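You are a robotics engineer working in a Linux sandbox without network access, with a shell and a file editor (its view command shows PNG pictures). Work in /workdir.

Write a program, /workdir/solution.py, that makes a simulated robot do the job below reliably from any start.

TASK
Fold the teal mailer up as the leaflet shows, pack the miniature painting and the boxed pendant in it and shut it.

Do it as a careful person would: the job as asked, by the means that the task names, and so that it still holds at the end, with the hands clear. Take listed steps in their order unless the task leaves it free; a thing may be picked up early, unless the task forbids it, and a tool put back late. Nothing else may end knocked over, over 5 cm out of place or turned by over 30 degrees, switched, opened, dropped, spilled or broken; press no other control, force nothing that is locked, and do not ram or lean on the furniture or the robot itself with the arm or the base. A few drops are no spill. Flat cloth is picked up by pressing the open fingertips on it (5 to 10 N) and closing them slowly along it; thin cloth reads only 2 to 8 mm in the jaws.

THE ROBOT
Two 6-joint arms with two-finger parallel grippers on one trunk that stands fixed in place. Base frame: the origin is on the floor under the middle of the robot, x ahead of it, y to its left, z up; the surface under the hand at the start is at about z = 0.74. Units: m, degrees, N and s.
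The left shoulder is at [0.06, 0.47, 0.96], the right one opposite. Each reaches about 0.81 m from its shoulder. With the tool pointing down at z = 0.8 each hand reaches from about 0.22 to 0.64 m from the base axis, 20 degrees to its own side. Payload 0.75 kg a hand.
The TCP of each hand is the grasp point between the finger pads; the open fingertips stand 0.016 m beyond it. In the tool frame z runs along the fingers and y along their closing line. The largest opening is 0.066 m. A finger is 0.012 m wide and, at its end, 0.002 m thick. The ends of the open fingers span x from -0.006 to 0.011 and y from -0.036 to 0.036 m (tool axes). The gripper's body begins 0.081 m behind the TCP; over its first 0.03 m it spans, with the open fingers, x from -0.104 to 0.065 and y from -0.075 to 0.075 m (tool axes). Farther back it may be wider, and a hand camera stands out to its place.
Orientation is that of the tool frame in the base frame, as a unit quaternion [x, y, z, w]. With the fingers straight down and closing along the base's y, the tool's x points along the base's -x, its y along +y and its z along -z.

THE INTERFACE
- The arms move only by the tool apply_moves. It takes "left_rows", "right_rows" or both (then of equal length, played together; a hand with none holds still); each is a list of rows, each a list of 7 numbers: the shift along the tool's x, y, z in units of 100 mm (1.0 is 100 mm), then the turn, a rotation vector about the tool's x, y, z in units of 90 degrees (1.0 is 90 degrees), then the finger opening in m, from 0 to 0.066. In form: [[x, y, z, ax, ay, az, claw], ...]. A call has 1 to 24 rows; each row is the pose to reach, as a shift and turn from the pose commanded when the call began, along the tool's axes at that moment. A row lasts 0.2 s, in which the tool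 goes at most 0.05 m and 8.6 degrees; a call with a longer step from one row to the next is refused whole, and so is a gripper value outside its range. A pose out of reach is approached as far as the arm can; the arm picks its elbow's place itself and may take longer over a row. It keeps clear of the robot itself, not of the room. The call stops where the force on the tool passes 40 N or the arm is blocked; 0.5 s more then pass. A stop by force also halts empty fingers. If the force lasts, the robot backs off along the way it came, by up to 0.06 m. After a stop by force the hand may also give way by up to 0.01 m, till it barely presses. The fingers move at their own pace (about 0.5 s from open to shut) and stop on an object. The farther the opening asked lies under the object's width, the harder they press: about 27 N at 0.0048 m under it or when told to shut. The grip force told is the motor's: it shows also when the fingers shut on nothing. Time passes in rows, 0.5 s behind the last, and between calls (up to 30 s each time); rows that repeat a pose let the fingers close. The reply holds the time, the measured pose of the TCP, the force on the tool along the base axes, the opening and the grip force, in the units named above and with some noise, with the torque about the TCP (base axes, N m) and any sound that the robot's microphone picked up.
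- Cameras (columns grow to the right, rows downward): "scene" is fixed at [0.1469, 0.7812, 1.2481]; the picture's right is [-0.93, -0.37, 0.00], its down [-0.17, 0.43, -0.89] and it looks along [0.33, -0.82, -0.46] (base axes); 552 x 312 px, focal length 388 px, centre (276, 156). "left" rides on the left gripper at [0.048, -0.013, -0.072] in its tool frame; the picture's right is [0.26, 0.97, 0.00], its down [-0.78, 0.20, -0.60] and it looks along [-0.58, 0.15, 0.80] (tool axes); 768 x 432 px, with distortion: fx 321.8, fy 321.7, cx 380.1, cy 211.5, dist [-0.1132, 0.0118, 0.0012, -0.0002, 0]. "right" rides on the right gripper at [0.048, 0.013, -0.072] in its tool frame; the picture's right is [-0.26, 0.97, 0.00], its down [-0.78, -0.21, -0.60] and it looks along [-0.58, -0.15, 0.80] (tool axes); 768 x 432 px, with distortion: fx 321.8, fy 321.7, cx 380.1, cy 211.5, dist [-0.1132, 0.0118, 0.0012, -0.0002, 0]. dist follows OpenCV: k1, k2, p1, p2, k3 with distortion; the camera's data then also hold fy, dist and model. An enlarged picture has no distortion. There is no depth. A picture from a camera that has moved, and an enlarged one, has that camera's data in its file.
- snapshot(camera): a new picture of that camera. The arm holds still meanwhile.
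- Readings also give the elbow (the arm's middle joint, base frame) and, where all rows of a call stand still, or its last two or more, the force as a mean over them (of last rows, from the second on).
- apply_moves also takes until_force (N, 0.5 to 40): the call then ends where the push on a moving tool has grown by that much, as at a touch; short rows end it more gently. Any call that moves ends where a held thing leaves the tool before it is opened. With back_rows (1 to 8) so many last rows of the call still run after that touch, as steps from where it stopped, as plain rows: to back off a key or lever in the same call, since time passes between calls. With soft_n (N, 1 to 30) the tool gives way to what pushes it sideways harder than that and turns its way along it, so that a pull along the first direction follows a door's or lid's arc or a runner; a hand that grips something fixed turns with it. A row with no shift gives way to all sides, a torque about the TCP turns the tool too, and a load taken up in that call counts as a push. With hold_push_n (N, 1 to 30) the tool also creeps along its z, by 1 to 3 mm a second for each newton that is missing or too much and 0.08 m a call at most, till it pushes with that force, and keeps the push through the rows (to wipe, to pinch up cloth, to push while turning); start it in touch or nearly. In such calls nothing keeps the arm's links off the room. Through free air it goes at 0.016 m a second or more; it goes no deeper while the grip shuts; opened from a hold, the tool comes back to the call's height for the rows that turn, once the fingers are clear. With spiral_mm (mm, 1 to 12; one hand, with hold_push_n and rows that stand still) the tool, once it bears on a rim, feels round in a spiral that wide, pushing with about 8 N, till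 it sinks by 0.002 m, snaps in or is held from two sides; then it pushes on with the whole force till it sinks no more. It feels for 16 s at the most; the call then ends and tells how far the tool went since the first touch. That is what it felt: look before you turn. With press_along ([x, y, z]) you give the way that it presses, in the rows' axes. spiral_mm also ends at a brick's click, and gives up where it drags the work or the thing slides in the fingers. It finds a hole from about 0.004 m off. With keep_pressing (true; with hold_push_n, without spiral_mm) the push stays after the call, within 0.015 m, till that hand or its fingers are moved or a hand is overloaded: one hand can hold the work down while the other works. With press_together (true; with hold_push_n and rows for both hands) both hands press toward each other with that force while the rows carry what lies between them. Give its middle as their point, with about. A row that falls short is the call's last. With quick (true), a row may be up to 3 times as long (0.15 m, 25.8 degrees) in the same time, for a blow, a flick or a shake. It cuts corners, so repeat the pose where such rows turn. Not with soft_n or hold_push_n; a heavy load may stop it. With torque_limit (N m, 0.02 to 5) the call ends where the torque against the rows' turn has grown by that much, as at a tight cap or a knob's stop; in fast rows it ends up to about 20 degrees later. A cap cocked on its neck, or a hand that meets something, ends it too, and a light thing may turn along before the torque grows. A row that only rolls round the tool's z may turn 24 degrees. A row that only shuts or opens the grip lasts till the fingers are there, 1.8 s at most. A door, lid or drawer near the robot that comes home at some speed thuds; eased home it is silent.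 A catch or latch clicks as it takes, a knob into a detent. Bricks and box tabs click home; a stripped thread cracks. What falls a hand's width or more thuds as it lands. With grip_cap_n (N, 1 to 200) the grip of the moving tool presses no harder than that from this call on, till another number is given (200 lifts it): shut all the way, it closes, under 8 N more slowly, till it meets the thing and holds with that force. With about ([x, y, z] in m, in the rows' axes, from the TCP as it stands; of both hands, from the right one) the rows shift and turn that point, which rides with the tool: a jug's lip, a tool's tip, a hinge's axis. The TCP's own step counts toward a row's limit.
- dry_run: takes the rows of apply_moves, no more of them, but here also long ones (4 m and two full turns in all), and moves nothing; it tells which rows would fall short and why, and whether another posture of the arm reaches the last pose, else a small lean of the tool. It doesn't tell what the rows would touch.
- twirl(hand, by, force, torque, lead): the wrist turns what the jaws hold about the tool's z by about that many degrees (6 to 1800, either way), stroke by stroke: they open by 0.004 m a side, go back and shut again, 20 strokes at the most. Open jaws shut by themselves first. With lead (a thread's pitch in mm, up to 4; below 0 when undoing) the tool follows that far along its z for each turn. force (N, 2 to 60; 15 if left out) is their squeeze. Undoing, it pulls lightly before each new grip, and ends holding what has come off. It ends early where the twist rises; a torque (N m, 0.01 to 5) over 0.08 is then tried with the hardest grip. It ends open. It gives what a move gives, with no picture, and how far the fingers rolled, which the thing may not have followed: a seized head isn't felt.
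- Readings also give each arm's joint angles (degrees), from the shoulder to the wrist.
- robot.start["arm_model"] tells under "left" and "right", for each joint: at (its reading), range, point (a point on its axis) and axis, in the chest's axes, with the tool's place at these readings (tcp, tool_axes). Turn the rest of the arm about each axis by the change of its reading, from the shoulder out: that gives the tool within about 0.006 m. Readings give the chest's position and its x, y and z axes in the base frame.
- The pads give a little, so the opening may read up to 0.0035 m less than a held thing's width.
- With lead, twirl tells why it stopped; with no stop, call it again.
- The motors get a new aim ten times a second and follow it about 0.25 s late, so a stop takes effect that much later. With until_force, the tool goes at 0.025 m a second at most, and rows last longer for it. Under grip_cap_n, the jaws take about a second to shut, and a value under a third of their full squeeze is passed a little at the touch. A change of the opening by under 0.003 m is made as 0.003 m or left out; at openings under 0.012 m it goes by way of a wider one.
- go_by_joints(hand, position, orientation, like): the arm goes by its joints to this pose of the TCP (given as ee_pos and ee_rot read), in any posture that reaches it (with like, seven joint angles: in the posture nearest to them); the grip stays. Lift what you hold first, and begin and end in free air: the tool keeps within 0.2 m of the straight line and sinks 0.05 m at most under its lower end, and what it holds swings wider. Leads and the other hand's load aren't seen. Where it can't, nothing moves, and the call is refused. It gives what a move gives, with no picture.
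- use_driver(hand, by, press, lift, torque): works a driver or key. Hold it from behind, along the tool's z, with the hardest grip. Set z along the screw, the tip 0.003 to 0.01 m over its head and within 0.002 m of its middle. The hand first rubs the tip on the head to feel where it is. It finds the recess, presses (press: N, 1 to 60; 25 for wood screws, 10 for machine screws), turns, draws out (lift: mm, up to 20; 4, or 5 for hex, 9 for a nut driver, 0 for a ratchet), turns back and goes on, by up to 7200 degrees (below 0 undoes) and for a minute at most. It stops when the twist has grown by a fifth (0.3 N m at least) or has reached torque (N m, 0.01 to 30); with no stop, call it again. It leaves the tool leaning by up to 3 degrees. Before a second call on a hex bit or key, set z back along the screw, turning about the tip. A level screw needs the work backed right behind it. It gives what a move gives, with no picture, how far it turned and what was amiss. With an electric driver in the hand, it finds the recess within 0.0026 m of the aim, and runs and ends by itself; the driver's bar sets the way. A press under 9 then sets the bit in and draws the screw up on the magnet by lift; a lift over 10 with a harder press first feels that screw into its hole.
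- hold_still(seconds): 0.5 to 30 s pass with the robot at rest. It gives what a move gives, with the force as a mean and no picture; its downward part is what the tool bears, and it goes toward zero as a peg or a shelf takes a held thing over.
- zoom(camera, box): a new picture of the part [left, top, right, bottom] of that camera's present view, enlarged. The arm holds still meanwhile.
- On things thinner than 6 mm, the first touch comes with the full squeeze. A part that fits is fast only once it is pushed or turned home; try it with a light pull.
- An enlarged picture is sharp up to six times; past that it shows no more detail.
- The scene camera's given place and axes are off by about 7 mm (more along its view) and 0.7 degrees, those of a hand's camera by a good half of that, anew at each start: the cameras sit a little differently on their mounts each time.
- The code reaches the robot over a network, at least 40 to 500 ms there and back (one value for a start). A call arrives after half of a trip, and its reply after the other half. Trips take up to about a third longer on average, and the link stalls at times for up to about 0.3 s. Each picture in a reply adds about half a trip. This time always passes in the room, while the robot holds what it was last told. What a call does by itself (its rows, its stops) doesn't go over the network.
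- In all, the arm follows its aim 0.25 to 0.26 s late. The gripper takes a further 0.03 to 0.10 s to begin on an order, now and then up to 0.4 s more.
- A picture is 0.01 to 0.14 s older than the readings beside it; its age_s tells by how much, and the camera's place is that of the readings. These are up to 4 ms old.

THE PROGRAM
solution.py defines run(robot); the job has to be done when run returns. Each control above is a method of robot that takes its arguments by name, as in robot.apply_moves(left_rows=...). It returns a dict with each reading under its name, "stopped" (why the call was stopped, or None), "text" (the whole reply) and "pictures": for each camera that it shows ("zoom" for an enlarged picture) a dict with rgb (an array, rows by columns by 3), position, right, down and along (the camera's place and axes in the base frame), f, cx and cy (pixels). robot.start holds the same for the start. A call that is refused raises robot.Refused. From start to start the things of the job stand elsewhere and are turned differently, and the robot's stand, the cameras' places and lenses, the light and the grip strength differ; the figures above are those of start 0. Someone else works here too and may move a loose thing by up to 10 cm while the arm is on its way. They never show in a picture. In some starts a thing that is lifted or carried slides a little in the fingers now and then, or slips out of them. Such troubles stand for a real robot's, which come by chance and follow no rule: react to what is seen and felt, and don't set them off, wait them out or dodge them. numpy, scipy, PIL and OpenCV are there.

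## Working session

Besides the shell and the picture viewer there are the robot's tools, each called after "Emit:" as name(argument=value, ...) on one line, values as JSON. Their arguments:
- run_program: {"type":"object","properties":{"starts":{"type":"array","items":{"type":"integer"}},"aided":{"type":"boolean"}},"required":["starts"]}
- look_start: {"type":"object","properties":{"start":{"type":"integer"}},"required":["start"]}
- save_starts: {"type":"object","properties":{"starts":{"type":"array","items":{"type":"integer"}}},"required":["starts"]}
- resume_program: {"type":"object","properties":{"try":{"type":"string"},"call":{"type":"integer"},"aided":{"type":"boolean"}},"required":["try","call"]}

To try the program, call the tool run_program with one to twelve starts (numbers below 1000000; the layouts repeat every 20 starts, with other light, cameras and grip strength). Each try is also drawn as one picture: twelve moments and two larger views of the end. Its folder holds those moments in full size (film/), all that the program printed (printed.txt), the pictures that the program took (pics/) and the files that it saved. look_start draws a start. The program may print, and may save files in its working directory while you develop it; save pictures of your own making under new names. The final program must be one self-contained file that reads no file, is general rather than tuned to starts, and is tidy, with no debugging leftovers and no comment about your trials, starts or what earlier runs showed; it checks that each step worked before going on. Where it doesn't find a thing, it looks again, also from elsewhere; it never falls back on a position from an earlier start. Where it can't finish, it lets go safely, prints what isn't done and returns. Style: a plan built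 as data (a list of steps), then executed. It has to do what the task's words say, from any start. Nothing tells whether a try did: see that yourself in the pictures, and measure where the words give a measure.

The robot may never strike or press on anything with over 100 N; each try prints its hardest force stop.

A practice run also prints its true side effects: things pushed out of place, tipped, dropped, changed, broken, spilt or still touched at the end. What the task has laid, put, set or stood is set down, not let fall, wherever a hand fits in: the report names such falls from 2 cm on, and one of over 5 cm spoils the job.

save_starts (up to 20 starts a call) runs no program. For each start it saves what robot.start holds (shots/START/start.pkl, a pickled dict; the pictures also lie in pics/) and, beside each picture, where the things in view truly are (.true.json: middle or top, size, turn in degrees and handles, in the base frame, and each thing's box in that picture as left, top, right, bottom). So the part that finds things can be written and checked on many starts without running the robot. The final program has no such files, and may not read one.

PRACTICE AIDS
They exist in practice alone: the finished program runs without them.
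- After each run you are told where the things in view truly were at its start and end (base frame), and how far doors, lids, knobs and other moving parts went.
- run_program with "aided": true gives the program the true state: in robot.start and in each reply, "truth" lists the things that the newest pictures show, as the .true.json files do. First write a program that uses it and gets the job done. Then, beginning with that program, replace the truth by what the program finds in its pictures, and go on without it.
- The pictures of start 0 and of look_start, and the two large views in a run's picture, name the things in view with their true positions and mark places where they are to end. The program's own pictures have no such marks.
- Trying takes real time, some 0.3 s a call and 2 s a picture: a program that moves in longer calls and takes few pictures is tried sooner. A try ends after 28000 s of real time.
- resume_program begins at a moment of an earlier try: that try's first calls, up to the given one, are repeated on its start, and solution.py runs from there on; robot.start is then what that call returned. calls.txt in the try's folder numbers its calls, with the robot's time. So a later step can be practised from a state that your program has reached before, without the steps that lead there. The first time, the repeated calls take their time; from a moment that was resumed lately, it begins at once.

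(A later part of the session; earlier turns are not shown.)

```bash
cd /workdir; sed -n 420,767p dev/job.py
```

```text
        self.dwell(6)
        self.go(hand, *[stop(angle, 2) for angle in (130, 110, 90)], stop(80, 5), (box.at(150, 10 * sign, 70),), speed=0.015)
        self.withdraw(hand)

    def crease_side(self, side):
        hand = self.worker(side, 'inside')
        box, edge, way = hand.box, (211, -26, -1), heading(182)
        self.fly((hand, box.at(215, -20, 100), box.tool(0, 7, -6, -1), OPEN))
        self.doubt(side_hinges(hand)[1:], 8, np.arange(0, 25, 1.5))
        self.catch(hand, edge[:2], 0, box.tool(0, 7, -6, -1), 9 * way)
        for angle in (10, 20, 30, 40, 50):
            push = box.along(way) * np.interp(angle, [25, 50], [9, 5])
            self.braced(hand, (box.at(swung(INNER_HINGE, edge, angle)), None, None, push), speed=0.005)
        self.braced(hand, (box.at(swung(INNER_HINGE, edge, 30)), None, None, box.along(way)), (box.at(222, -26, 25),),
                    (box.at(235, -26, 60),), speed=0.01)
        self.withdraw(hand, lookout=SIDE_LOOKOUT, target=box.at(130, 0, 0))

    def roll_side(self, side):
        """Raise the outer wall, roll the inner wall over the ears and pinch it home."""
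        hand = self.hands[side]
        box, (outer, top, inner) = hand.box, side_hinges(hand)
        rolled, half_rolled = self.is_rolled(side), self.mailer[top] + self.mailer[inner] > 70
        self.clicks_before.setdefault(side, self.clicks)

        def tool(lean):
            return box.tool(0, lean, np.interp(lean, [5, 30], [-23, -3]), -1)

        def stop(angle, radius, lean, force, gap=None):
            out, over = np.array([cos(angle), 0, sin(angle)]), np.clip(angle - 30, angle / 3, 90)
            point = swung(((88.3, -4, 60.4), -Y), (88.3, -4, 67.4), over) + radius * np.cross(out, Y) + 2.5 * out
            return box.at(point), tool(lean), gap or min(OPEN, (90.5 - point[0]) / cos(lean) / 1000), -box.along(out) * force

        if not rolled:
            self.worker(side, 'inside')
        self.doubt([outer, top, inner], (90, 89, 89), SIDE_ANGLES)
        if rolled:
            self.release()
            self.fly((hand, box.at(85, -25, 90), tool(0), 0.04))
            self.go(hand, (box.at(85, -8, 45),), (box.at(85, -4, 14),), speed=0.015)
        else:
            if not half_rolled:
                self.scoop_side(hand)
                first = [(35, 12, 36, 5, 0.012), (50, 10, 33, 8, 0.018), (70, 10, 28, 9, 0.024), (90, 11, 24, 9), (105, 13, 21, 8)]
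            else:
                hand.lead_with(tool(35), box.along(X))
                self.fly((hand, box.at(190, -4, 70), tool(35), OPEN))
                self.go(hand, (box.at(150, -4, 30),), (box.at(120, -4, 34),), (box.at(91, -4, 36), None, None, box.along(-2 * X)), speed=0.008)
                hand.finger, first = -hand.finger, []
            for row in (*first, (118, 17, 18, 6), (133, 30, 12, 3.5)):
                self.braced(hand, stop(*row), speed=0.006)
            self.release()
            for row in ((145, 42, 6, 2), (152, 50, 1, 1)):
                self.go(hand, stop(*row), speed=0.006)
        self.seat_side(hand, tool(0))
        if self.is_rolled(side):
            self.press_side(hand)

    def scoop_side(self, hand):
        box = hand.box
        hand.lead_with(box.tool(0, 0, -5, -1), box.along(-X))
        self.fly((hand, box.at(240, -4, 60), box.tool(0, 36, -5, -1), 0.0))
        self.fly((hand, box.at(230, -4, 16)))
        self.fly((hand, box.at(224, -4, 6)))
        self.braced(hand, (box.at(207, -4, 6), None, None, box.along(-X)), speed=0.005)
        for angle, radius, lean in ((10, 116, 38), (20, 113, 42), (40, 110, 45), (60, 104, 45), (75, 92, 42), (88, 80, 38)):
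            self.braced(hand, (box.at(swung(SIDE_HINGE, (88.3 + radius, -4, -1), angle)), box.tool(0, lean, -5, -1), 0.0,
                               box.along(-2, 0, 0.6)), speed=0.01)

    def seat_side(self, hand, R):
        """Pinch the double wall shut and slide the grip down, which draws the tab into its slot."""
        box, clicks = hand.box, self.clicks
        hand.lead_with(R, box.along(X))
        for height in (11, 10, 9, 9, 9, 9):
            self.go(hand, (box.at(90, -4, height), R, 0.0), rest=3)
            if hand.opening < 0.012:
                break
            self.go(hand, (None, None, hand.opening + 0.004), rest=1)
        else:
            raise Trouble(f'the {hand.name} inner wall is jammed')
        for grip, push in ((9, 10), (12, 17)):
            if self.clicks == clicks:
                lower = np.maximum(hand.tip() - 0.006 * Z, [-1, -1, TABLE + 0.008])
                self.go(hand, (lower, None, None, -push * Z), speed=0.002, rest=3, grip_cap_n=grip)
        self.go(hand, (None,))
        hand.finger, hand.gap, hand.goal = 0, 0.009, (hand.pose()[0], R)
        self.go(hand, (None, None, 0.02), (None, None, OPEN), rest=3, grip_cap_n=200)
        self.go(hand, (box.at(92, -6, 45),), (box.at(98, -15, 110),), speed=0.012)
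        self.withdraw(hand)

    def press_side(self, hand):
        box = hand.box
        self.fly((hand, box.at(110, -30, 100), box.tool(90, -22, 0, -1), 0.0))
        self.fly((hand, box.at(83, -5, 76)))
        self.go(hand, (box.at(83, -4, 64),), speed=0.004)
        self.go(hand, (None, None, None, -16 * Z), rest=2)
        self.go(hand, (None,), (box.at(86, -20, 85),), (box.at(120, -40, 110),))
        self.withdraw(hand)

    def is_rolled(self, side):
        self.look()
        outer, top, inner = side_hinges(self.hands[side])
        return self.mailer[outer] > 76 and self.mailer[top] + self.mailer[inner] > 116

    def is_locked(self, side):
        """Whether the side stands rolled and its tab was heard to click."""
        if not self.is_rolled(side) or self.clicks <= self.clicks_before.get(side, np.inf):
            return False
        fixed = [*side_hinges(self.hands[side]), *(f'{HAND_OF[side]} {end} ear' for end in ('front', 'back'))]
        self.mailer.bend(fixed, [90, 92, 87, 89, 89])
        self.loose -= set(fixed)
        return True

    # The contents and the lid

    def fold_wing(self, side):
        """Sweep the wing round with one finger, then pinch it against the lid, so that it stays square."""
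        hand = self.worker(side, 'box')
        box, name = hand.box, f'{hand.name} lid wing'
        lid, R = box.local(self.mailer.point('lid', 0, 162))[1] - 1.5, box.tool(90, 0, -72, 1)

        def stop(angle):
            out = np.array([sin(angle), cos(angle), 0])
            give = np.interp(angle, [0, 15, 20, 60, 90, 120], [4, -4.5, -4.5, -0.8, 0, 2])
            point = np.array([77.2 + 44 * cos(angle), lid + give - 44 * sin(angle), 112]) + 1.5 * out
            gap = min(OPEN, (lid + np.interp(angle, [90, 120], [25, 4]) - point[1]) / 1000)
            return box.at(point), R, gap, -3 * box.along(out * [1, angle < 90, 1])

        angles = [angle for angle in (0, 15, 35, 55, 75, 95, 115, 135) if angle > min(self.mailer[name], 80) - 25]
        first = box.at(119, lid + 14, 112) if angles[0] == 0 else stop(angles[0])[0]
        hand.lead_with(R, box.along(-Y))
        self.fly((hand, first + box.along(0.05, 0, 0.013), R, OPEN))
        self.fly((hand, first))
        self.doubt([name], 94, range(0, 121, 3))
        for angle in angles:
            self.braced(hand, stop(angle), speed=0.008)
        self.go(hand, (box.at(24, lid - 21.3, 112), None, 0.0233), speed=0.008)
        self.go(hand, (box.at(26, lid - 6, 112), None, 0.007), speed=0.005, rest=6)
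        self.go(hand, (box.at(26, lid - 26, 112), None, 0.04), (box.at(28, lid - 40, 112), None, OPEN), speed=0.006)
        self.go(hand, (box.at(58, lid - 57, 112),), speed=0.006)
        self.go(hand, (box.at(140, lid - 57, 125),))
        self.withdraw(hand)

    def is_packed(self, name):
        """Whether the item lies in the mailer and leaves room for what is still to come."""
        item = self.items[name]
        self.release()
        self.look()
        if item.floor == TABLE:
            self.find(item)
        return item.floor > TABLE and (abs(self.hands[1].box.local(item.centre)[0] - self.slots[item]) < 12
                                       or all(other.floor > TABLE for other in self.items.values()))

    def pack(self, name):
        item, box = self.items[name], self.hands[1].box
        hand, x, outside = self.hands[1 if box.local(item.centre)[0] > 0 else -1], self.slots[item], item.floor == TABLE
        if outside and not self.is_handy(item):
            return self.move_aside(name)
        self.pick(hand, item, box.lean(*REACHING_IN))
        self.go(hand, (hand.aim() + 0.07 * Z,), speed=0.015)
        if outside:
            self.fly((hand, box.at(130 * hand.side, -60, 95), box.lean(*REACHING_IN)))
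            self.look()
        self.fly((hand, box.at(x, -30, 90), box.lean(*REACHING_IN)))
        self.fly((hand, box.at(x, -6, 76)))
        self.go(hand, (box.at(x, -5, 50),), (box.at(x, -1, 20),), speed=0.012)
        self.set_down(hand, box.at(x, -1, 3))
        self.go(hand, (box.at(x, -3, 35),), (box.at(x, -25, 95),), speed=0.02)
        self.peek(hand, item)

    def lid_hand(self):
        """The hand nearer the lid, and where the lid's hinge and the lid are."""
        hand = self.hands[-1 if self.mailer.point('lid', 0, 110)[1] > 0.01 else 1]
        wall = self.mailer['back wall']
        return hand, np.array([0, 51.6 + 58.8 * cos(wall), 1.5 + 58.8 * sin(wall)]), wall + self.mailer['lid'] - 90

    def bend_tuck_flap(self):
        hand, hinge, lid = self.lid_hand()
        box, start = hand.box, max(0, self.mailer['tuck flap'])

        def stop(angle, radius=22, gap=0.003, down=0):
            tilt = lid + min(5, angle / 3)
            R = box.axes @ turn(X, angle + tilt) @ box.axes.T @ box.tool(90, 0, -22, -1)
            return box.at(hinge + 99.5 * up(tilt) + radius * up(angle + tilt) + (0.4 * radius - 3.8) * X), R, gap, -down * Z

        self.fly((hand, box.at(150, 20, 240), stop(start)[1], 0.03))
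        self.fly((hand, *stop(start, 70, 0.03)[:3]))
        self.fly((hand, *stop(start, 22, 0.03)[:3]))
        self.doubt(['lid'], self.mailer['lid'], range(-9, 16, 3))
        self.doubt(['tuck flap'], 47, range(0, 91, 3))
        hand.squeeze = 0.004
        self.go(hand, stop(start), rest=3)
        self.go(hand, stop(start, down=5.5))
        for last in (30, 60, 87):
            if last > start:
                self.go(hand, *[stop(angle, down=5.5) for angle in (last - 20, last - 10, last) if angle > start])
        self.dwell(3)
        self.go(hand, *[stop(angle, down=3) for angle in (77, 67, 57)], stop(47))
        hand.squeeze = 0.0
        self.go(hand, stop(47, 22, 0.02), rest=1)
        self.go(hand, stop(47, 75, 0.02))
        self.go(hand, (hand.aim() + box.along(0.1, 0, 0.02),))
        self.withdraw(hand)

    def shut_lid(self):
        """Wedge lid and tuck flap between the open fingers, lower the flap in behind the front wall, press the lid home."""
        self.worker(self.lid_hand()[0].side, 'behind')
        hand, hinge, start = self.hands[-self.holder.side], *self.lid_hand()[1:]
        box, hinge, tuck = hand.box, hinge + 2 * X, self.mailer['tuck flap']

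        def wedge(lid, flap, radius=45, slack=0, share=1):
            arm, lean = radius * up(lid + flap) + 1.5 * up(lid + flap - 90), np.interp(lid, [5, 16, 54, 60], [0, 6, 25, 27])
            gap = (1.5 - arm @ up(lid - 90)) / cos(lid - lean) + slack
            push = -4.5 * up(lid + flap - 90) - 2.8 * up(lid - 90) * (slack < 10)
            return box.at(hinge + 99.5 * up(lid) + arm), box.tool(90, -lean, -15, -1), min(OPEN, gap / 1000), share * box.along(push)

        def on_top(lid, lean, force):
            return (box.at(hinge + 61 * up(lid) + 1.5 * up(lid - 90)), box.tool(90, -lean, -15, -1), OPEN,
                    -box.along(up(lid - 90)) * force)

        tucked_in = start > 62 and start + tuck > 164
        p, R, *_ = on_top(min(start, 85), 6, 0) if tucked_in else wedge(start, tuck)
        hand.lead_with(R, box.along(Y if tucked_in else -Y))
        self.fly((hand, p + box.along(0.13, 0, 0.05), R, OPEN))
        self.fly((hand, p + box.along(0.01, 0, 0.05)))
        self.fly((hand, p + 0.008 * Z))
        self.doubt(['lid', 'tuck flap'], (91, 88), LID_ANGLES)
        if not tucked_in:
            bending = [(min(start + more, max(start - more, 46)), flap, *rest) for more, flap, *rest in
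                       ((2, 60, 45, 30, 0.3), (3, 80, 45, 15, 0.8), (5, 98, 45, 4), (8, 109)) if flap > tuck]
            lowering = [row for row in ((16, 109), (25, 110), (35, 111, 44), (44, 113, 42), (50, 115, 40), (56, 115, 37),
                                        (61, 115, 35), (66, 115, 31)) if row[0] > min(start + 8, 46)]
            self.track(hand, [wedge(*row) for row in bending + lowering], 0.007, 4)
            if hand.tip()[2] - hand.aim()[2] > 0.008:
                self.go(hand, wedge(50, 115, 40), wedge(35, 100, 45, 10, 0), wedge(30, 70, 50, 30, 0), speed=0.007)
                raise Trouble('the tuck flap is caught on the front wall')
            self.track(hand, [wedge(72, 108, 23, 3, 0.8)], 0.005, 4)
            hand.finger *= -1
        self.track(hand, [on_top(78, 6, 4), on_top(85, 4, 5), on_top(90, 2, 6)], 0.005, 4)
        self.go(hand, on_top(91, 2, 10))
        self.dwell(8)
        self.go(hand, (None,), (hand.aim() + 0.08 * Z,), speed=0.01)
        self.withdraw(hand)
        self.release()

    def is_shut(self):
        self.look()
        return self.mailer['back wall'] + self.mailer['lid'] > 172

    # Running the plan

    def relax(self, hand):
        """Bring the command back to where the hand has got to."""
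        hand.finger, hand.gap = 0, hand.load.width if hand.load else max(hand.opening, 0)
        hand.goal, hand.push = forward(hand.side, hand.command, hand.trim), np.zeros(3)
        self.go(hand, (hand.tip(), hand.pose()[1]), speed=0.015, spin=4)

    def let_go(self, hand):
        item = hand.load
        if item:
            place = self.parking_place(hand, item)
            self.go(hand, (np.r_[hand.aim()[:2], TABLE + 0.09],), speed=0.015)
            self.fly((hand, place + 0.09 * Z))
            self.go(hand, (place + 0.02 * Z,), speed=0.015)
            self.set_down(hand, place)
        elif hand is not self.holder and hand.gap > 0.0015:
            hand.squeeze = 0.0
            self.go(hand, (None, None, min(OPEN, hand.gap + 0.03)), rest=2, grip_cap_n=200)

    def back_off(self, hand):
        back = hand.aim() - 0.07 * hand.goal[1][:, 2]
        back[0] = max(back[0], min(hand.aim()[0], 0.3))
        self.go(hand, (back,), (np.maximum(back, [0.28, -1, TABLE + 0.1]),), speed=0.012)

    def recover(self):
        """Let go of everything, setting down what is carried, and take the hands to their lookouts."""
        for hand in sorted(set(self.hands.values()) - self.watching, key=lambda hand: hand is self.holder):
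            for move in (self.relax, self.let_go, self.back_off):
                with suppress(Trouble):
                    move(hand)
            if hand.load:
                raise Trouble(f'the {hand.load.name} cannot be set down')
            self.withdraw(hand)
        self.holder = None

    def carry_out(self, step):
        """Work at a step till its test is met; tell whether it is."""
        for attempt in range(step.tries + 1):
            try:
                if set(self.hands.values()) - self.watching - {self.holder} and self.surveyed:
                    self.recover()
                if step.test[0](self, *step.test[1:]):
                    return True
                if attempt == step.tries:
                    break
                if step.place and not self.lies_at(step.place, 0.022):
                    self.drag(step.place)
                step.action[0](self, *step.action[1:])
            except (Trouble, self.robot.Refused) as trouble:
                print(f'{step.text}: {trouble}')
        return False


Step = namedtuple('Step', 'text action test place tries needed', defaults=(None, 5, True))
CONTENTS = ('miniature painting', 'boxed pendant')


def make_plan():
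    def fold(text, action, hinge, least, place=None, **more):
        return Step(text, action, (Job.is_bent, hinge, least), place, **more)

    clear_away = [Step(f'move the {name} out of the way', (Job.move_aside, name), (Job.lies_ready, name)) for name in CONTENTS]
    plan = [Step('find the things', (Job.survey,), (lambda job: job.surveyed,)),
            *clear_away,
            Step('lay the mailer straight', (Job.drag, 'flat'), (Job.lies_at, 'flat'), tries=7, needed=False),
            fold('crease the front wall', (Job.crease_front_wall,), 'front wall', 3.5, 'flat'),
            fold('fold the front wall up', (Job.fold_front_wall,), 'front wall', 72, 'flat'),
            fold('firm up the front wall', (Job.fold_front_wall,), 'front wall', 81, 'flat', tries=2, needed=False),
            Step('crease the back wall', (Job.crease_back_wall,), (Job.is_lifted, 'lid', 0, 197, 3), 'flat'),
            fold('lift the back wall', (Job.lift_back_wall,), 'back wall', 18, 'flat'),
            fold('fold the back wall up', (Job.fold_back_wall,), 'back wall', 68, 'flat'),
            Step('draw the mailer to the middle', (Job.drag, 'home'), (Job.lies_at, 'home'), tries=3, needed=False),
            fold('firm up the back wall', (Job.fold_back_wall,), 'back wall', 80, 'home', tries=2, needed=False)]
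    plan += [fold(f'fold the {HAND_OF[side]} {end} ear in', (Job.fold_ear, side, end), f'{HAND_OF[side]} {end} ear', 76, 'home')
             for side in (1, -1) for end in ('back', 'front')]
    plan += clear_away
    for side in (-1, 1):
        word = HAND_OF[side]
        plan += [fold('set the front wall upright', (Job.straighten_front_wall, side), 'front wall', 80, tries=2, needed=False),
                 fold('set the back wall upright', (Job.straighten_back_wall, side), 'back wall', 79, tries=2, needed=False),
                 Step(f'crease the {word} side', (Job.crease_side, side), (Job.is_lifted, f'{word} inner wall', side * 211, 0, 10)),
                 Step(f'roll the {word} side in', (Job.roll_side, side), (Job.is_locked, side), tries=6)]
    plan += [fold(f'fold the {HAND_OF[side]} lid wing', (Job.fold_wing, side), f'{HAND_OF[side]} lid wing', 84) for side in (1, -1)]
    plan += [Step(f'pack the {name}', (Job.pack, name), (Job.is_packed, name), tries=7) for name in CONTENTS]
    return plan + [fold('bend the tuck flap', (Job.bend_tuck_flap,), 'tuck flap', 35),
                   Step('shut the lid', (Job.shut_lid,), (Job.is_shut,))]


def run(robot):
    job, plan = Job(robot), make_plan()
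    for number, step in enumerate(plan):
        if not job.carry_out(step) and step.needed:
            try:
                job.recover()
            except (Trouble, robot.Refused) as trouble:
                print(f'The hands could not be drawn clear: {trouble}')
            print('Not done:', '; '.join(later.text for later in plan[number:] if later.needed))
            return
    print('The mailer is folded, packed and shut.')
```

```bash
cd /workdir; cat dev/dbg.py; cat dev/mk.sh; grep -n "STEP\|TROUBLE\|NOTE" runs/052_start37/log.txt | cut -c1-200
```

```text
# ---------------- development only ----------------
import pickle, os, time
np.set_printoptions(suppress=True, precision=1, linewidth=200)
LOCAL = __name__ == 'sol'
DQ6 = None
def short(n): return ''.join(w[0] for w in n.split())
class Spy:
    def __init__(s, robot): s.r, s.start, s.Refused, s.n, s.job = robot, robot.start, robot.Refused, 0, None
    def __getattr__(s, name):
        def call(**kw):
            r = getattr(s.r, name)(**kw); s.n += 1; s.job.after(name, r); return r
        return call
class Dev(Job):
    def __init__(s, robot):
        s.f = open('log.txt', 'w'); s.truth = {}; s.stamp = {}; s.t = robot.start['clock']; s.vlog = []; s.last = {}
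        spy = Spy(robot); spy.job = s; super().__init__(spy); s.after('start', robot.start)
    def log(s, *a): print(f'{s.robot.n:4d} {s.t:5.0f}', *a, file=s.f, flush=True)
    def after(s, name, r):
        s.t = r.get('clock', s.t)
        for t in r.get('truth', []):
            n = t['name'].replace('teal mailer ', ''); s.truth[n] = t; s.stamp[n] = s.robot.n
        extra = [x for x in r.get('text', '').split('\n') if x and not x.startswith(('left_', 'right_', 'chest', 'clock', 'stops so far', 'taken')) and 'joints allow' not in x and 'times; it has' not in x]
        if extra and name != 'start': s.log('NOTE', extra)
    def true(s, only=None):
        T = s.truth
        if 'teal mailer' not in T: return ''
        m = T['teal mailer']
        return f"[{m['centre'][0]*1000:.0f} {m['centre'][1]*1000:.0f} {m['yaw']:.0f}{' TILT %s' % m['tilt'] if m.get('tilt') else ''}] " + ' '.join(f"{short(n)}={t['now']:.0f}" for n, t in sorted(T.items()) if 'now' in t and abs(t['now']) > 1.5 and (only is None or abs(t['now'] - only.get(n, 0)) > 1.5))
    def play(s, paths, **k):
        try: super().play(paths, **k)
        finally:
            o = ''
            for h in paths:
                if h is not s.holder: B = h.box; o += f" {h.name[0]} {B.local(h.aim()).round()} e{(B.local(h.tip()) - B.local(h.aim())).round(1)} g{h.opening*1000:.0f}" + (f" f{(B.axes.T @ h.push).round()}" if h.push.any() else '')
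            s.log('  mv', o.replace('.', '', 0), s.true(s.last)); s.last = {n: t['now'] for n, t in s.truth.items() if 'now' in t}
    def keep(s, kind, thing, views, before, extra):
        s.vlog.append(dict(kind=kind, n=s.robot.n, thing=thing.name, before=before, after=thing.state.copy(), truth=dict(s.truth), views=[dict(n=v.n, side=v.side, q=v.q) for v in views if hasattr(v, 'n')], **extra))
    def hand_view(s, hand):
        v = super().hand_view(hand); v.n = s.robot.n; return v
    def scene_view(s, thing, margin):
        v = super().scene_view(thing, margin); v.n = s.robot.n; return v
    def calibrate(s, views):
        ok = super().calibrate(views); s.log('CAL', ok, [f'{a}/{b}' for a, b in (s.mailer.evidence([v]) for v in views)], [np.degrees(h.trim[:6]) for h in s.hands.values()]); return ok
    def choose_places(s):
        super().choose_places(); s.log('PLACES', s.lead, s.edge, {k: v * [1000, 1000, 57.3] for k, v in s.places.items()})
        cv2.imwrite('room.png', np.uint8(np.clip(s.room * 2500, 0, 255))[::-1, ::-1])
    def read_mailer(s, views):
        M = s.mailer; before, doubts, loose = M.state.copy(), dict(s.doubts), set(s.loose); ok = super().read_mailer(views)
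        s.keep('mailer', M, views, before, dict(doubts=doubts, loose=loose, ok=ok)); o = ''
        if 'teal mailer' in s.truth:
            m = s.truth['teal mailer']; o = f"off {(M.state[:3] - [*m['centre'][:2], np.radians(m['yaw'])]) * [1000, 1000, 57.3]}"
            for n in M.names[1:]:
                if n in s.truth and s.stamp[n] > s.robot.n - len(views) and abs(M[n] - s.truth[n]['now']) > 2.5:
                    o += f" {short(n)} {M[n]:.0f}/{s.truth[n]['now']:.0f}"
                    if abs(M[n] - s.truth[n]['now']) > 9 and 'wall top' not in n and 'inner' not in n: o += '!!'; FIX and M.bend([n], s.truth[n]['now'])
        s.log('LOOK', ok, [f'{a}/{b}' for a, b in (M.evidence([v]) for v in views)], M.state[:3] * [1000, 1000, 57.3], ' '.join(f'{short(n)}={M[n]:.0f}' for h in doubts for n in h), o); return ok
    def read_item(s, item, views, reach):
        before = item.state.copy(); ok = super().read_item(item, views, reach); t = s.truth.get(item.name)
        s.keep('item', item, views, before, dict(reach=reach, ok=ok))
        s.log('ITEM', item.name, ok, [f'{a}/{b}' for a, b in (item.evidence([v], radius=4) for v in views)], item.state * [1000, 1000, 57.3], t and (np.array(t['centre']) * 1000, t['yaw'], t.get('tilt'))); return ok
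    def save(s, k):
        name = lambda h: h and h.side
        S = dict(k=k, n=s.robot.n, hands={a: {x: y for x, y in h.__dict__.items() if x not in ('box', 'load')} for a, h in s.hands.items()}, holder=name(s.holder), watching=[h.side for h in s.watching],
                 state={t.name: (t.state, t.floor) for t in (s.mailer, *s.items.values())}, slots={i.name: v for i, v in s.slots.items()}, picture=s.overview.picture,
                 plain={x: getattr(s, x) for x in ('scene_trim', 'loose', 'doubts', 'edge', 'room', 'surveyed', 'lead', 'holding', 'places', 'clicks_before', 'clicks', 'truth', 'stamp') if hasattr(s, x)})
        pickle.dump(S, open(f'state{k}.pkl', 'wb')); pickle.dump(s.vlog, open('views.pkl', 'wb'))
    def load(s, f):
        S = pickle.load(open(f, 'rb')); s.__dict__.update(S['plain']); s.robot.n = S['n']
        for a, h in s.hands.items(): h.__dict__.update(S['hands'][a])
        s.holder, s.watching = s.hands.get(S['holder']), {s.hands[a] for a in S['watching']}; s.slots = {s.items[n]: v for n, v in S['slots'].items()}
        for t in (s.mailer, *s.items.values()): t.state[:], t.floor = S['state'][t.name]
        s.overview = View(S['picture'], s.scene_trim); return S['k']
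class Mock(Dev):
    def hand_view(s, hand): return None
    def scene_view(s, thing, margin): return None
    def read_mailer(s, views):
        m = s.truth['teal mailer']; s.mailer.state[:3] = *m['centre'][:2], np.radians(m['yaw']); s.doubts = {}
        for n in s.mailer.names[1:]: s.mailer.bend([n], s.truth[n]['now'])
        return True
    def read_item(s, item, views, reach):
        t = s.truth[item.name]; item.state[:] = *t['centre'][:2], np.radians(t['yaw']); item.floor = TABLE + .003 * (abs(s.hands[1].box.local(item.centre)[:2]) < [85, 52]).all(); return True
    def survey(s):
        s.read_mailer(0); [s.read_item(i, 0, 0) for i in s.items.values()]; s.edge = .2; x, y = np.mgrid[:175, :310] * CELL + CORNER[:, None, None]
        s.room = np.float32(np.maximum(0, eval(os.environ.get('ROOM', '.68-x')))); s.withdraw(*s.hands.values()); s.choose_places(); s.surveyed = True
        print(s.lead, {k: v * [1000, 1000, 57.3] for k, v in s.places.items()})
    def seat_side(s, hand, R):
        super().seat_side(hand, R); s.clicks += 1
    def save(s, k): pass
def run(robot):
    global FIX
    FIX = False
    if LOCAL: robot.start['pictures'] = {'scene': dict(rgb=np.zeros((312, 552, 3)), f=388, position=[0, 0, 1], right=X, down=Y, along=Z, cx=0, cy=0)}
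    elif robot.start['clock'] > 1: robot.start.setdefault('pictures', {})['scene'] = pickle.load(open('/workdir/state.pkl', 'rb'))['picture']
    job, plan, first = (Mock if LOCAL else Dev)(robot), make_plan(), 0; t0 = time.time(); notes = []
    if robot.start['clock'] > 1 and not LOCAL: first = job.load('/workdir/state.pkl')
    def note(*a): job.log('TROUBLE', *a); notes.append(' '.join(map(str, a))[:110])
    globals()['print'], out = (lambda *a, **k: __builtins_print(*a, **k) if k or LOCAL and a[0] in (1, -1) else note(*a)), __builtins_print
    try:
        for k, step in enumerate(plan[:int(os.environ.get('TO', UPTO))]):
            if k < first or 0 < k < int(os.environ.get('FROM', 0)): continue
            count = [0]
            def act(job, *a, step=step): count[0] += 1; job.log('ACT', step.text); getattr(job, step.action[0].__name__)(*a)
            ok = job.carry_out(step._replace(action=(act, *step.action[1:])))
            job.log('STEP', k + 1, step.text, ok, f'x{count[0]}', job.true()); job.save(k + 1)
            if count[0] > 1 + (k == 3) or not ok: notes.append(f'{step.text} x{count[0]} {ok}')
            if LOCAL: out(k + 1, step.text, ok, f'x{count[0]}', job.true()[:150]); robot.report(''); os.environ.get('DRAW') and robot.draw(k + 1)
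            if not ok and step.needed: job.recover(); break
    except Exception:
        import traceback; notes.append(traceback.format_exc()[-500:]); job.save(99)
    out(f'step {k + 1}, {job.t:.0f} s, real {time.time() - t0:.0f} s;', ' | '.join(notes[:8]))
import builtins
__builtins_print = builtins.print
#!/bin/bash
# mk.sh [UPTO]  -> debug build ; mk.sh final -> final build
cd /workdir
if [ "$1" = final ]; then cat dev/core.py dev/see.py dev/bench.py dev/job.py > solution.py
else (cat dev/core.py dev/see.py dev/bench.py dev/job.py dev/dbg.py; echo "UPTO = ${1:-99}") > solution.py; fi
python3 -c "compile(open('solution.py').read(),'s','exec')"
13:  25    59 STEP 1 find the things True x1 [462 160 -57] 
32:  48    88 STEP 2 move the miniature painting out of the way True x1 [462 160 -57] 
50:  70   122 STEP 3 move the boxed pendant out of the way True x1 [462 160 -57] 
75:  97   186 STEP 4 lay the mailer straight True x2 [357 11 -90] 
97: 123   245 STEP 5 crease the front wall True x1 [358 11 -90] fw=11
122: 150   306 STEP 6 fold the front wall up True x1 [359 10 -90] fw=87 lfe=-12 rfe=-12
123: 150   306 STEP 7 firm up the front wall True x0 [359 10 -90] fw=87 lfe=-12 rfe=-12
149: 183   377 STEP 8 crease the back wall True x1 [359 11 -90] bw=6 fw=87 lfe=-12 l=-2 rfe=-12
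167: 202   420 STEP 9 lift the back wall True x1 [359 11 -90] bw=28 fw=86 lfe=-12 rfe=-12
196: 238   505 STEP 10 fold the back wall up True x1 [359 13 -90] bw=83 fw=86 lfe=-12 l=5 rfe=-12
211: 254   547 STEP 11 draw the mailer to the middle True x1 [361 3 -90] bw=83 fw=86 lfe=-12 l=5 rfe=-12
212: 254   547 STEP 12 firm up the back wall True x0 [361 3 -90] bw=83 fw=86 lfe=-12 l=5 rfe=-12
229: 274   591 STEP 13 fold the right back ear in True x1 [363 1 -90] bw=74 fw=86 lfe=-12 l=5 rbe=94 rfe=-12
239: 284   620 STEP 14 fold the right front ear in True x1 [363 0 -90] bw=74 fw=79 lfe=-12 l=5 rbe=94 rfe=93
259: 310   676 STEP 15 fold the left back ear in True x1 [363 2 -90] bw=72 fw=79 lbe=93 lfe=-12 l=5 rbe=94 rfe=93
290: 343   770 NOTE ['stopped in row 2 (left hand): the force on the tool passed its limit at 40 N (the readings are from after the stop); the commanded pose is now the measured one']
292: 343   770 TROUBLE fold the left front ear in: stopped in row 2 (left hand): the force on the tool passed its limit at 40 N (the readings are from after the stop); the commanded pose is now the me
316: 373   836 STEP 16 fold the left front ear in True x5 [366 0 -89] bw=73 fw=72 lbe=92 lfe=99 l=4 rbe=94 rfe=93
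318: 374   836 STEP 17 move the miniature painting out of the way True x0 [366 0 -89] bw=73 fw=72 lbe=92 lfe=99 l=4 rbe=94 rfe=93
320: 375   836 STEP 18 move the boxed pendant out of the way True x0 [366 0 -89] bw=73 fw=72 lbe=92 lfe=99 l=4 rbe=94 rfe=93
329: 383   852 STEP 19 set the front wall upright True x1 [366 0 -89] bw=73 fw=87 lbe=92 lfe=99 l=4 rbe=94 rfe=93
338: 393   879 STEP 20 set the back wall upright True x1 [366 0 -89] bw=84 fw=87 lbe=92 lfe=99 l=4 rbe=94 rfe=93
353: 408   909 STEP 21 crease the left side True x1 [366 0 -89] bw=83 fw=87 lbe=92 lfe=99 liw=17 l=4 rbe=94 rfe=93
408: 468  1017 NOTE ['stopped in row 3 (left hand): the force on the tool passed its limit at 40 N (the readings are from after the stop); the commanded pose is now the measured one']
410: 468  1017 TROUBLE roll the left side in: stopped in row 3 (left hand): the force on the tool passed its limit at 40 N (the readings are from after the stop); the commanded pose is now the measure
515: 600  1308 STEP 22 roll the left side in False x6 [367 27 -86] bw=80 fw=86 lbe=86 lfe=90 liw=79 low=52 lwt=36 l=4 rbe=93 rfe=92
```

```bash
cd /workdir; sed -n 259,410p runs/052_start37/log.txt | cut -c1-190
```

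```text
 310   676 STEP 15 fold the left back ear in True x1 [363 2 -90] bw=72 fw=79 lbe=93 lfe=-12 l=5 rbe=94 rfe=93
 310   676 ACT fold the left front ear in
 311   680   mv  l [200.   0. 110.] e[ 0.2  2.6 -1. ] g0 [363 2 -90] 
 312   682   mv  l [165. -73.  48.] e[ 0.3 -0.1  0.2] g0 [364 2 -90] 
 313   684   mv  l [120. -71.  13.] e[2.7 5.6 0.4] g0 [364 1 -90] fw=72 lfe=-27
 314   687   mv  l [ 99. -20.  23.] e[-5.8 -4.   3.3] g0 f[-2.  1.  0.] [364 1 -90] lfe=-13
 315   690   mv  l [ 54. -33.  20.] e[ -5.2 -10.4   1.2] g0 f[-1. -2. -0.] [364 1 -90] 
 317   700   mv  l [150. -10.  70.] e[-0.9 -4.7 -1.3] g0 [364 2 -90] 
 318   705   mv  l [201. -47. 170.] e[-1.7 -5.1 -0. ] g66 [364 2 -90] 
 320   705 LOOK True ['137/190', '173/187'] [367.2  -1.1 -90.1] fw=71 lfe=9 off [ 3.2 -3.1 -0.1] lfe 9/-13!! lbe 95/92
 320   705 ACT fold the left front ear in
 321   709   mv  l [200.   0. 110.] e[-0.5  0.1  0.6] g0 [364 2 -90] 
 322   711   mv  l [167. -69.  47.] e[ 1.4 -1.2 -2.6] g0 [364 2 -90] 
 323   713   mv  l [122. -67.  12.] e[ 9.2  6.1 -1. ] g0 [365 1 -90] lfe=-18
 324   716   mv  l [102. -25.  26.] e[-10.4  -2.3   4. ] g0 f[-2.  1.  0.] [365 1 -90] lfe=-13
 325   719   mv  l [ 54. -36.  23.] e[-12.  -11.1   2.1] g0 f[-1. -2. -1.] [365 1 -90] 
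 327   729   mv  l [150. -10.  70.] e[-8.  -5.1  2.3] g0 [365 2 -90] 
 328   734   mv  l [201. -48. 170.] e[-6.8 -2.5 -0.3] g66 [365 2 -90] 
 330   734 LOOK True ['136/162', '168/185'] [367.7  -1.2 -90.1] fw=72 lfe=30 off [ 2.7 -3.2 -0.1] lfe 30/-13!!
 330   734 ACT fold the left front ear in
 331   738   mv  l [200.  -0. 110.] e[-1.8 -1.5  0.7] g0 [365 2 -90] 
 332   740   mv  l [168. -54.  52.] e[-1.8 -1.3 -0.5] g0 [365 2 -90] 
 333   742   mv  l [123. -52.  17.] e[-0.7  1.   1.3] g0 [365 2 -90] 
 334   744   mv  l [ 98. -23.  26.] e[-1.5 -0.8  3.1] g0 f[-2.  0.  0.] [365 2 -90] 
 335   747   mv  l [ 54. -36.  22.] e[-2.4 -5.6 -0.6] g0 f[-1. -2. -0.] [365 2 -90] 
 337   758   mv  l [150. -10.  70.] e[ 1.2 -2.5  1.5] g0 [365 2 -90] 
 338   762   mv  l [201. -48. 170.] e[ 2.  -0.4  0.1] g66 [365 2 -90] 
 340   762 LOOK True ['139/150', '150/170'] [367.9  -0.8 -90.2] fw=72 lfe=-3 off [ 2.9 -2.8 -0.2] lfe -3/-13!!
 340   762 ACT fold the left front ear in
 341   766   mv  l [200.  -0. 110.] e[-0.6  0.5  0.4] g0 [365 2 -90] 
 342   769   mv  l [165. -75.  45.] e[ 0.3 -2.2  0.5] g0 [365 2 -90] 
 343   770 NOTE ['stopped in row 2 (left hand): the force on the tool passed its limit at 40 N (the readings are from after the stop); the commanded pose is now the measured one']
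 343   770   mv  l [133. -73.  18.] e[0. 0. 0.] g0 [365 1 -90] fw=78 lfe=-11
 343   770 TROUBLE fold the left front ear in: stopped in row 2 (left hand): the force on the tool passed its limit at 40 N (the readings are from after the stop); the commanded pose is now 
 344   771   mv  l [133. -73.  18.] e[-0.4 -1.2 -0.1] g0 [366 1 -90] 
 345   774   mv  l [179. -73. 100.] e[0. 2. 4.] g0 [366 1 -90] 
 346   778   mv  l [201. -49. 170.] e[ 0.6 -2.1  3.6] g66 [366 2 -90] 
 347   779   mv  [366 2 -90] 
 348   782   mv  [366 2 -90] 
 350   790   mv  [366 2 -90] 
 353   790 LOOK True ['165/175', '198/202', '246/255'] [368.4  -0.9 -90.1]  off [ 2.4 -2.9 -0.1] rfe 97/93
 353   790 ACT fold the left front ear in
 355   798   mv  r [190. -15. 130.] e[-2.4  1.2  6.4] g0 [366 2 -90] 
 356   800   mv  r [ 56. -14.  90.] e[1.  4.4 4.6] g0 [366 2 -90] 
 358   800 LOOK True ['169/179', '194/197'] [367.6  -1.  -90.1]  off [ 1.6 -3.  -0.1] rfe 97/93
 359   803   mv  r [ 46. -10.  12.] e[-0.9  2.1  1. ] g0 [366 2 -90] 
 360   804   mv  r [ 46. -10.   3.] e[-4.5  3.   2.5] g0 [366 2 -90] 
 361   806   mv  r [ 46. -10.   3.] e[-4.3  2.6  0.3] g0 f[  0.   0. -22.] [366 1 -90] 
 363   806 LOOK True ['130/140', '157/178'] [368.   -1.4 -90. ]  off [ 2.  -2.4  0. ] lfe -14/-11 rfe 96/93
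 364   810   mv  l [200.   0. 110.] e[-0.7 -1.4  1.5] g0 [365 1 -90] 
 365   813   mv  l [165. -73.  48.] e[0.6 0.3 0.3] g0 [365 1 -90] 
 366   814   mv  l [120. -71.  13.] e[12.4  7.4 -2.9] g0 [366 0 -90] fw=72 lfe=-6
 367   818   mv  l [ 99. -20.  23.] e[0.8 4.1 1.6] g0 f[-2.  1.  0.] [366 0 -90] fw=78 lfe=71
 368   821   mv  l [ 54. -33.  20.] e[-11.3  -9.5   3.4] g0 f[-1. -2. -0.] [366 0 -89] fw=73 lfe=167
 370   831   mv  l [150. -10.  70.] e[-9.  -6.5  2.4] g0 [366 0 -89] lfe=99
 371   836   mv  l [201. -48. 170.] e[-5.4 -4.7  0.3] g66 [366 0 -89] 
 373   836 LOOK True ['135/144', '170/180'] [369.1  -3.2 -89.8] fw=73 lfe=99 off [ 3.1 -3.2 -0.8] rfe 96/93
 373   836 STEP 16 fold the left front ear in True x5 [366 0 -89] bw=73 fw=72 lbe=92 lfe=99 l=4 rbe=94 rfe=93
 374   836 ITEM miniature painting True ['105/142'] [459.3 387.1  90.5] (array([454., 383., 748.]), -89.0, 0)
 374   836 STEP 17 move the miniature painting out of the way True x0 [366 0 -89] bw=73 fw=72 lbe=92 lfe=99 l=4 rbe=94 rfe=93
 375   836 ITEM boxed pendant True ['77/78'] [ 436.3 -257.4   89.8] (array([ 435., -256.,  749.]), -90.0, 0)
 375   836 STEP 18 move the boxed pendant out of the way True x0 [366 0 -89] bw=73 fw=72 lbe=92 lfe=99 l=4 rbe=94 rfe=93
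 375   836 ACT set the front wall upright
 376   841   mv  l [190. -30.  90.] e[-3.9  0.   0.6] g0 [366 0 -89] 
 377   844   mv  l [135. -85.  50.] e[-1.2  0.5 -0. ] g0 [366 0 -89] 
 378   845   mv  l [ 76. -82.  28.] e[ 1.2 -0.5  0.8] g0 [366 0 -89] 
 379   847   mv  l [ 76. -59.  28.] e[2.1 1.9 0.5] g0 f[-0.  2.  0.] [366 0 -89] fw=93
 380   850   mv  l [150. -85.  60.] e[-0.3 -0.9  0.2] g0 [366 0 -89] fw=87
 381   852   mv  l [203. -49. 170.] e[-0.3 -0.5 -0.9] g66 [366 0 -89] 
 383   852 LOOK True ['133/142', '245/270'] [369.7  -3.  -90. ] fw=86 off [ 3.7 -3.  -1. ] rfe 96/93
 383   852 STEP 19 set the front wall upright True x1 [366 0 -89] bw=73 fw=87 lbe=92 lfe=99 l=4 rbe=94 rfe=93
 383   852 ACT set the back wall upright
 385   863   mv  l [200.  60. 130.] e[ 0.9 -2.3 -0.9] g66 [366 0 -89] 
 386   864   mv  l [147. 121. 134.] e[ 1.8 -0.  -1.2] g66 [366 0 -89] 
 387   865   mv  l [ 97. 121. 114.] e[ 1.6 -1.2  1.7] g66 [366 0 -89] 
 388   868   mv  l [ 97.  49. 132.] e[-1.7  0.6 -2.9] g66 f[-0. -0.  0.] [366 0 -89] bw=89
 389   870   mv  l [157.  91. 156.] e[-2.  -0.1 -2. ] g66 [366 0 -89] bw=84
 391   879   mv  l [203. -50. 170.] e[-0.9  1.3 -0.9] g66 [366 0 -89] 
 393   879 LOOK True ['249/271', '241/269'] [369.6  -3.  -89.9] bw=83 off [ 3.6 -3.  -0.9]
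 393   879 STEP 20 set the back wall upright True x1 [366 0 -89] bw=84 fw=87 lbe=92 lfe=99 l=4 rbe=94 rfe=93
 393   879 ACT crease the left side
 395   888   mv  l [215. -20. 100.] e[-2.3  1.6 -0.6] g66 [366 0 -89] 
 396   889   mv  l [218. -26.  40.] e[-0.9  2.2  0.5] g66 [366 0 -89] 
 397   890   mv  l [218. -26.   6.] e[ 1.7 -0.6  0.4] g66 [366 0 -89] 
 398   892   mv  l [218. -26.  -1.] e[ 1.9 -1.4  2.7] g66 f[ 0.  0. -3.] [366 0 -90] 
 399   894   mv  l [211. -26.   1.] e[ 9.  -1.2  0.6] g66 f[-9. -0. -4.] [366 0 -90] 
 400   896   mv  l [210. -26.  10.] e[ 0.6 -1.9 -3. ] g66 f[-9. -0.  0.] [366 0 -89] low=2
 401   897   mv  l [208. -26.  20.] e[ 0.6 -1.9 -1.3] g66 f[-9. -0.  0.] [366 0 -89] liw=8 lwt=8
 402   898   mv  l [204. -26.  30.] e[ 0.8 -1.7 -1.1] g66 f[-8. -0.  0.] [366 0 -89] liw=14 lwt=13
 403   900   mv  l [198. -26.  39.] e[-0.  -1.7  0.7] g66 f[-7. -0.  0.] [366 0 -89] liw=26
 404   901   mv  l [191. -26.  47.] e[-1.7 -1.6  1.7] g66 f[-5. -0.  0.] [366 0 -89] liw=40 lwt=13
 405   904   mv  l [235. -26.  60.] e[-1.4 -4.1 -0.9] g66 [366 0 -89] liw=17
 406   909   mv  l [263. -49. 170.] e[-1.1 -2.4 -1.8] g66 [366 0 -89] 
 408   909 LOOK True ['243/279', '252/258'] [369.4  -3.9 -89.6] lwt=8 liw=9 off [ 3.4 -3.9 -0.6] lbe 95/92
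 408   909 STEP 21 crease the left side True x1 [366 0 -89] bw=83 fw=87 lbe=92 lfe=99 liw=17 l=4 rbe=94 rfe=93
 408   909 ACT roll the left side in
 409   914   mv  l [240.  -4.  60.] e[0.6 2.2 1.2] g0 [366 0 -89] 
 410   915   mv  l [230.  -4.  16.] e[-0.7 -1.8  0.1] g0 [366 0 -89] 
 411   916   mv  l [224.  -4.   6.] e[-0.9 -0.7  0.2] g0 [366 0 -89] 
 412   918   mv  l [207.  -4.   6.] e[ 3.9  0.9 -1.1] g0 f[-1. -0.  0.] [366 0 -89] 
 413   919   mv  l [203.  -4.  19.] e[ 2.   1.3 -0.4] g0 f[-2. -0.  1.] [366 0 -89] liw=26 lwt=4
 414   921   mv  l [195.  -4.  38.] e[0.2 1.  1. ] g0 f[-2. -0.  1.] [366 0 -89] liw=30 low=7 lwt=7
 415   922   mv  l [174.  -4.  70.] e[-0.8  0.4  1.5] g0 f[-2. -0.  1.] [366 0 -89] liw=34 low=21 lwt=10
 416   924   mv  l [142.  -4.  90.] e[0.2 0.3 1.2] g0 f[-2. -0.  1.] [366 0 -89] liw=42 low=36 lwt=14
 417   925   mv  l [115.  -4.  90.] e[-0.7 -0.1  1.8] g0 f[-2. -0.  1.] [366 0 -89] liw=30 low=64 lwt=8
 418   927   mv  l [94. -4. 81.] e[-1.5  0.1  2.5] g0 f[-2. -0.  1.] [366 0 -89] liw=26 low=83 lwt=6
 419   929   mv  l [82. -4. 79.] e[-4.  -0.9  2. ] g12 f[-4. -0. -3.] [366 0 -89] liw=34 low=91 lwt=11
 420   930   mv  l [80. -4. 75.] e[-5.4 -1.   1.8] g18 f[-5. -0. -6.] [366 0 -89] liw=45 lwt=15
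 421   932   mv  l [75. -4. 72.] e[-2.9 -1.  -4. ] g25 f[-3.  0. -8.] [366 0 -89] liw=77 lwt=20
 422   933   mv  l [71. -4. 66.] e[ 2.3 -1.  -7.1] g22 f[-0.  0. -9.] [366 0 -89] liw=107
 423   934   mv  l [68. -4. 61.] e[ 5.4  0.  -7. ] g22 f[ 2.  0. -8.] [366 0 -89] lbe=89 lfe=92 liw=120 low=87 lwt=17
 424   936   mv  l [65. -4. 55.] e[ 6.5  1.1 -5.4] g26 f[ 3.  0. -5.] [366 0 -89] liw=126
 425   938   mv  l [58. -4. 42.] e[ 6.8  3.3 -3.9] g35 f[ 2. -0. -3.] [366 0 -89] liw=130
 426   941   mv  r [190. -15. 130.] e[ 2.3 -3.1 -1.8] g0 [366 0 -89] 
 428   949   mv  r [196. -51. 170.] e[-1.3 -1.8 -1.5] g64 [366 0 -89] 
 429   950   mv  l [55. -4. 27.] e[ 5.2  4.1 -1.1] g35 f[ 2. -0. -1.] [366 1 -90] liw=135
 430   952   mv  l [56. -4. 17.] e[3.5 3.8 0.1] g35 f[ 1. -0. -0.] [367 3 -90] 
 431   953   mv  l [90. -4. 11.] e[-0.8  2.2  4.1] g8 [365 2 -90 TILT 2] liw=122 lwt=57
 432   955   mv  l [89. -2.  9.] e[0.2 1.7 1.4] g9 f[  0.   0. -10.] [367 3 -89] liw=119 lwt=61
 433   957   mv  l [89. -0.  8.] e[-0.3  0.5  1.5] g9 f[  0.   0. -17.] [367 3 -89] 
 434   959   mv  l [89. -0.  8.] e[-1.2  1.5  1.2] g9 [368 2 -89] 
 435   961   mv  l [88.  1.  9.] e[ 0.2  2.3 -0.3] g66 [369 5 -90] lbe=87 liw=80 low=60 lwt=33
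 436   963   mv  l [ 98. -15. 110.] e[ 2.8  0.1 -0.9] g66 [367 3 -89] low=52
 438   972   mv  l [204. -48. 170.] e[ 0.7 -0.1 -2.1] g66 [367 3 -89] 
 441   972 LOOK True ['254/295', '266/305', '221/279'] [370.8   1.1 -89. ] low=1 lwt=8 liw=8 off [ 3.8 -1.9  0. ] lfe 99/89!! lbe 95/87 low 1/52!! lwt 8/33 liw 8/80
 441   972 ACT roll the left side in
 443   982   mv  r [190. -15. 130.] e[ 1.5 -2.5 -0.2] g0 [367 3 -89] 
 444   983   mv  r [ 56. -14.  90.] e[ 2.7 -0.7  1.6] g0 [367 3 -89] 
 446   983 LOOK True ['247/288', '258/296'] [370.5   0.2 -88.9]  off [ 3.5 -2.8  0.1] lfe 99/89!! lwt 6/33 rfe 97/93
 447   986   mv  r [ 46. -10.  12.] e[-0.2  2.   2.5] g0 [367 3 -89] 
 448   987   mv  r [ 46. -10.   3.] e[-2.8  0.9  0.9] g0 [367 3 -89] 
 449   989   mv  r [ 46. -10.   3.] e[-2.8  1.2 -0. ] g0 f[  0.   0. -22.] [367 3 -89] 
 451   989 LOOK True ['241/277', '212/275'] [371.1   0.2 -89. ]  off [ 4.1 -2.8  0. ] lfe 99/89!! lbe 95/87 liw 6/80 rfe 97/93
 452   994   mv  l [240.  -4.  60.] e[-0.8  0.   1.5] g0 [367 3 -89] 
 453   995   mv  l [230.  -4.  16.] e[-0.2  1.1  0.8] g0 [367 3 -89] 
 454   996   mv  l [224.  -4.   6.] e[0.6 0.9 1.1] g0 [367 3 -89] 
 455   998   mv  l [207.  -4.   6.] e[-1.  -1.3 -0.8] g0 f[-1.  0.  0.] [367 3 -89] 
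 456   999   mv  l [203.  -4.  19.] e[-3.8 -4.7 -1.4] g0 f[-2.  0.  1.] [367 3 -89] 
 457  1001   mv  l [195.  -4.  38.] e[-3.7 -4.7  0.1] g0 f[-2.  0.  1.] [367 3 -89] 
 458  1002   mv  l [174.  -4.  70.] e[-3.9 -4.4  0.5] g0 f[-2.  0.  1.] [367 4 -89] 
 459  1004   mv  l [142.  -4.  90.] e[-2.7 -3.6  0.2] g0 f[-2.  0.  1.] [367 4 -89] 
 460  1006   mv  l [115.  -4.  90.] e[-1.1 -3.5 -0.7] g0 f[-2.  0.  1.] [367 4 -89] 
 461  1007   mv  l [94. -4. 81.] e[-3.  -4.2  1.3] g0 f[-2.  0.  1.] [367 4 -89] 
 462  1009   mv  l [82. -4. 79.] e[-4.1 -7.8 -2.3] g12 f[-4.  0. -3.] [368 4 -89] 
 463  1010   mv  l [80. -4. 75.] e[-5.5 -8.3 -1.9] g18 f[-5.  0. -6.] [368 4 -89] lbe=90 liw=86 low=50
 464  1011   mv  l [75. -4. 72.] e[-9.4 -8.   3.4] g23 f[-3.  0. -8.] [368 4 -89] lbe=98 low=52
 465  1013   mv  l [71. -4. 66.] e[-9.1 -8.   6.5] g23 f[-0. -0. -9.] [368 4 -89] lbe=110 low=57
 466  1014   mv  l [68. -4. 61.] e[-8.9 -7.6 11.5] g23 f[ 2. -0. -8.] [368 4 -89] lbe=112 lfe=94
 467  1015   mv  l [65. -4. 55.] e[-10.3  -7.6  18. ] g26 f[ 3. -0. -5.] [368 4 -89] lbe=117 lfe=102
 468  1017 NOTE ['stopped in row 3 (left hand): the force on the tool passed its limit at 40 N (the readings are from after the stop); the commanded pose is now the measured one']
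 468  1017   mv  l [ 43. -12.  73.] e[0. 0. 0.] g34 [368 4 -89] bw=88 lbe=142 lfe=127 low=64
 468  1017 TROUBLE roll the left side in: stopped in row 3 (left hand): the force on the tool passed its limit at 40 N (the readings are from after the stop); the commanded pose is now the m
```

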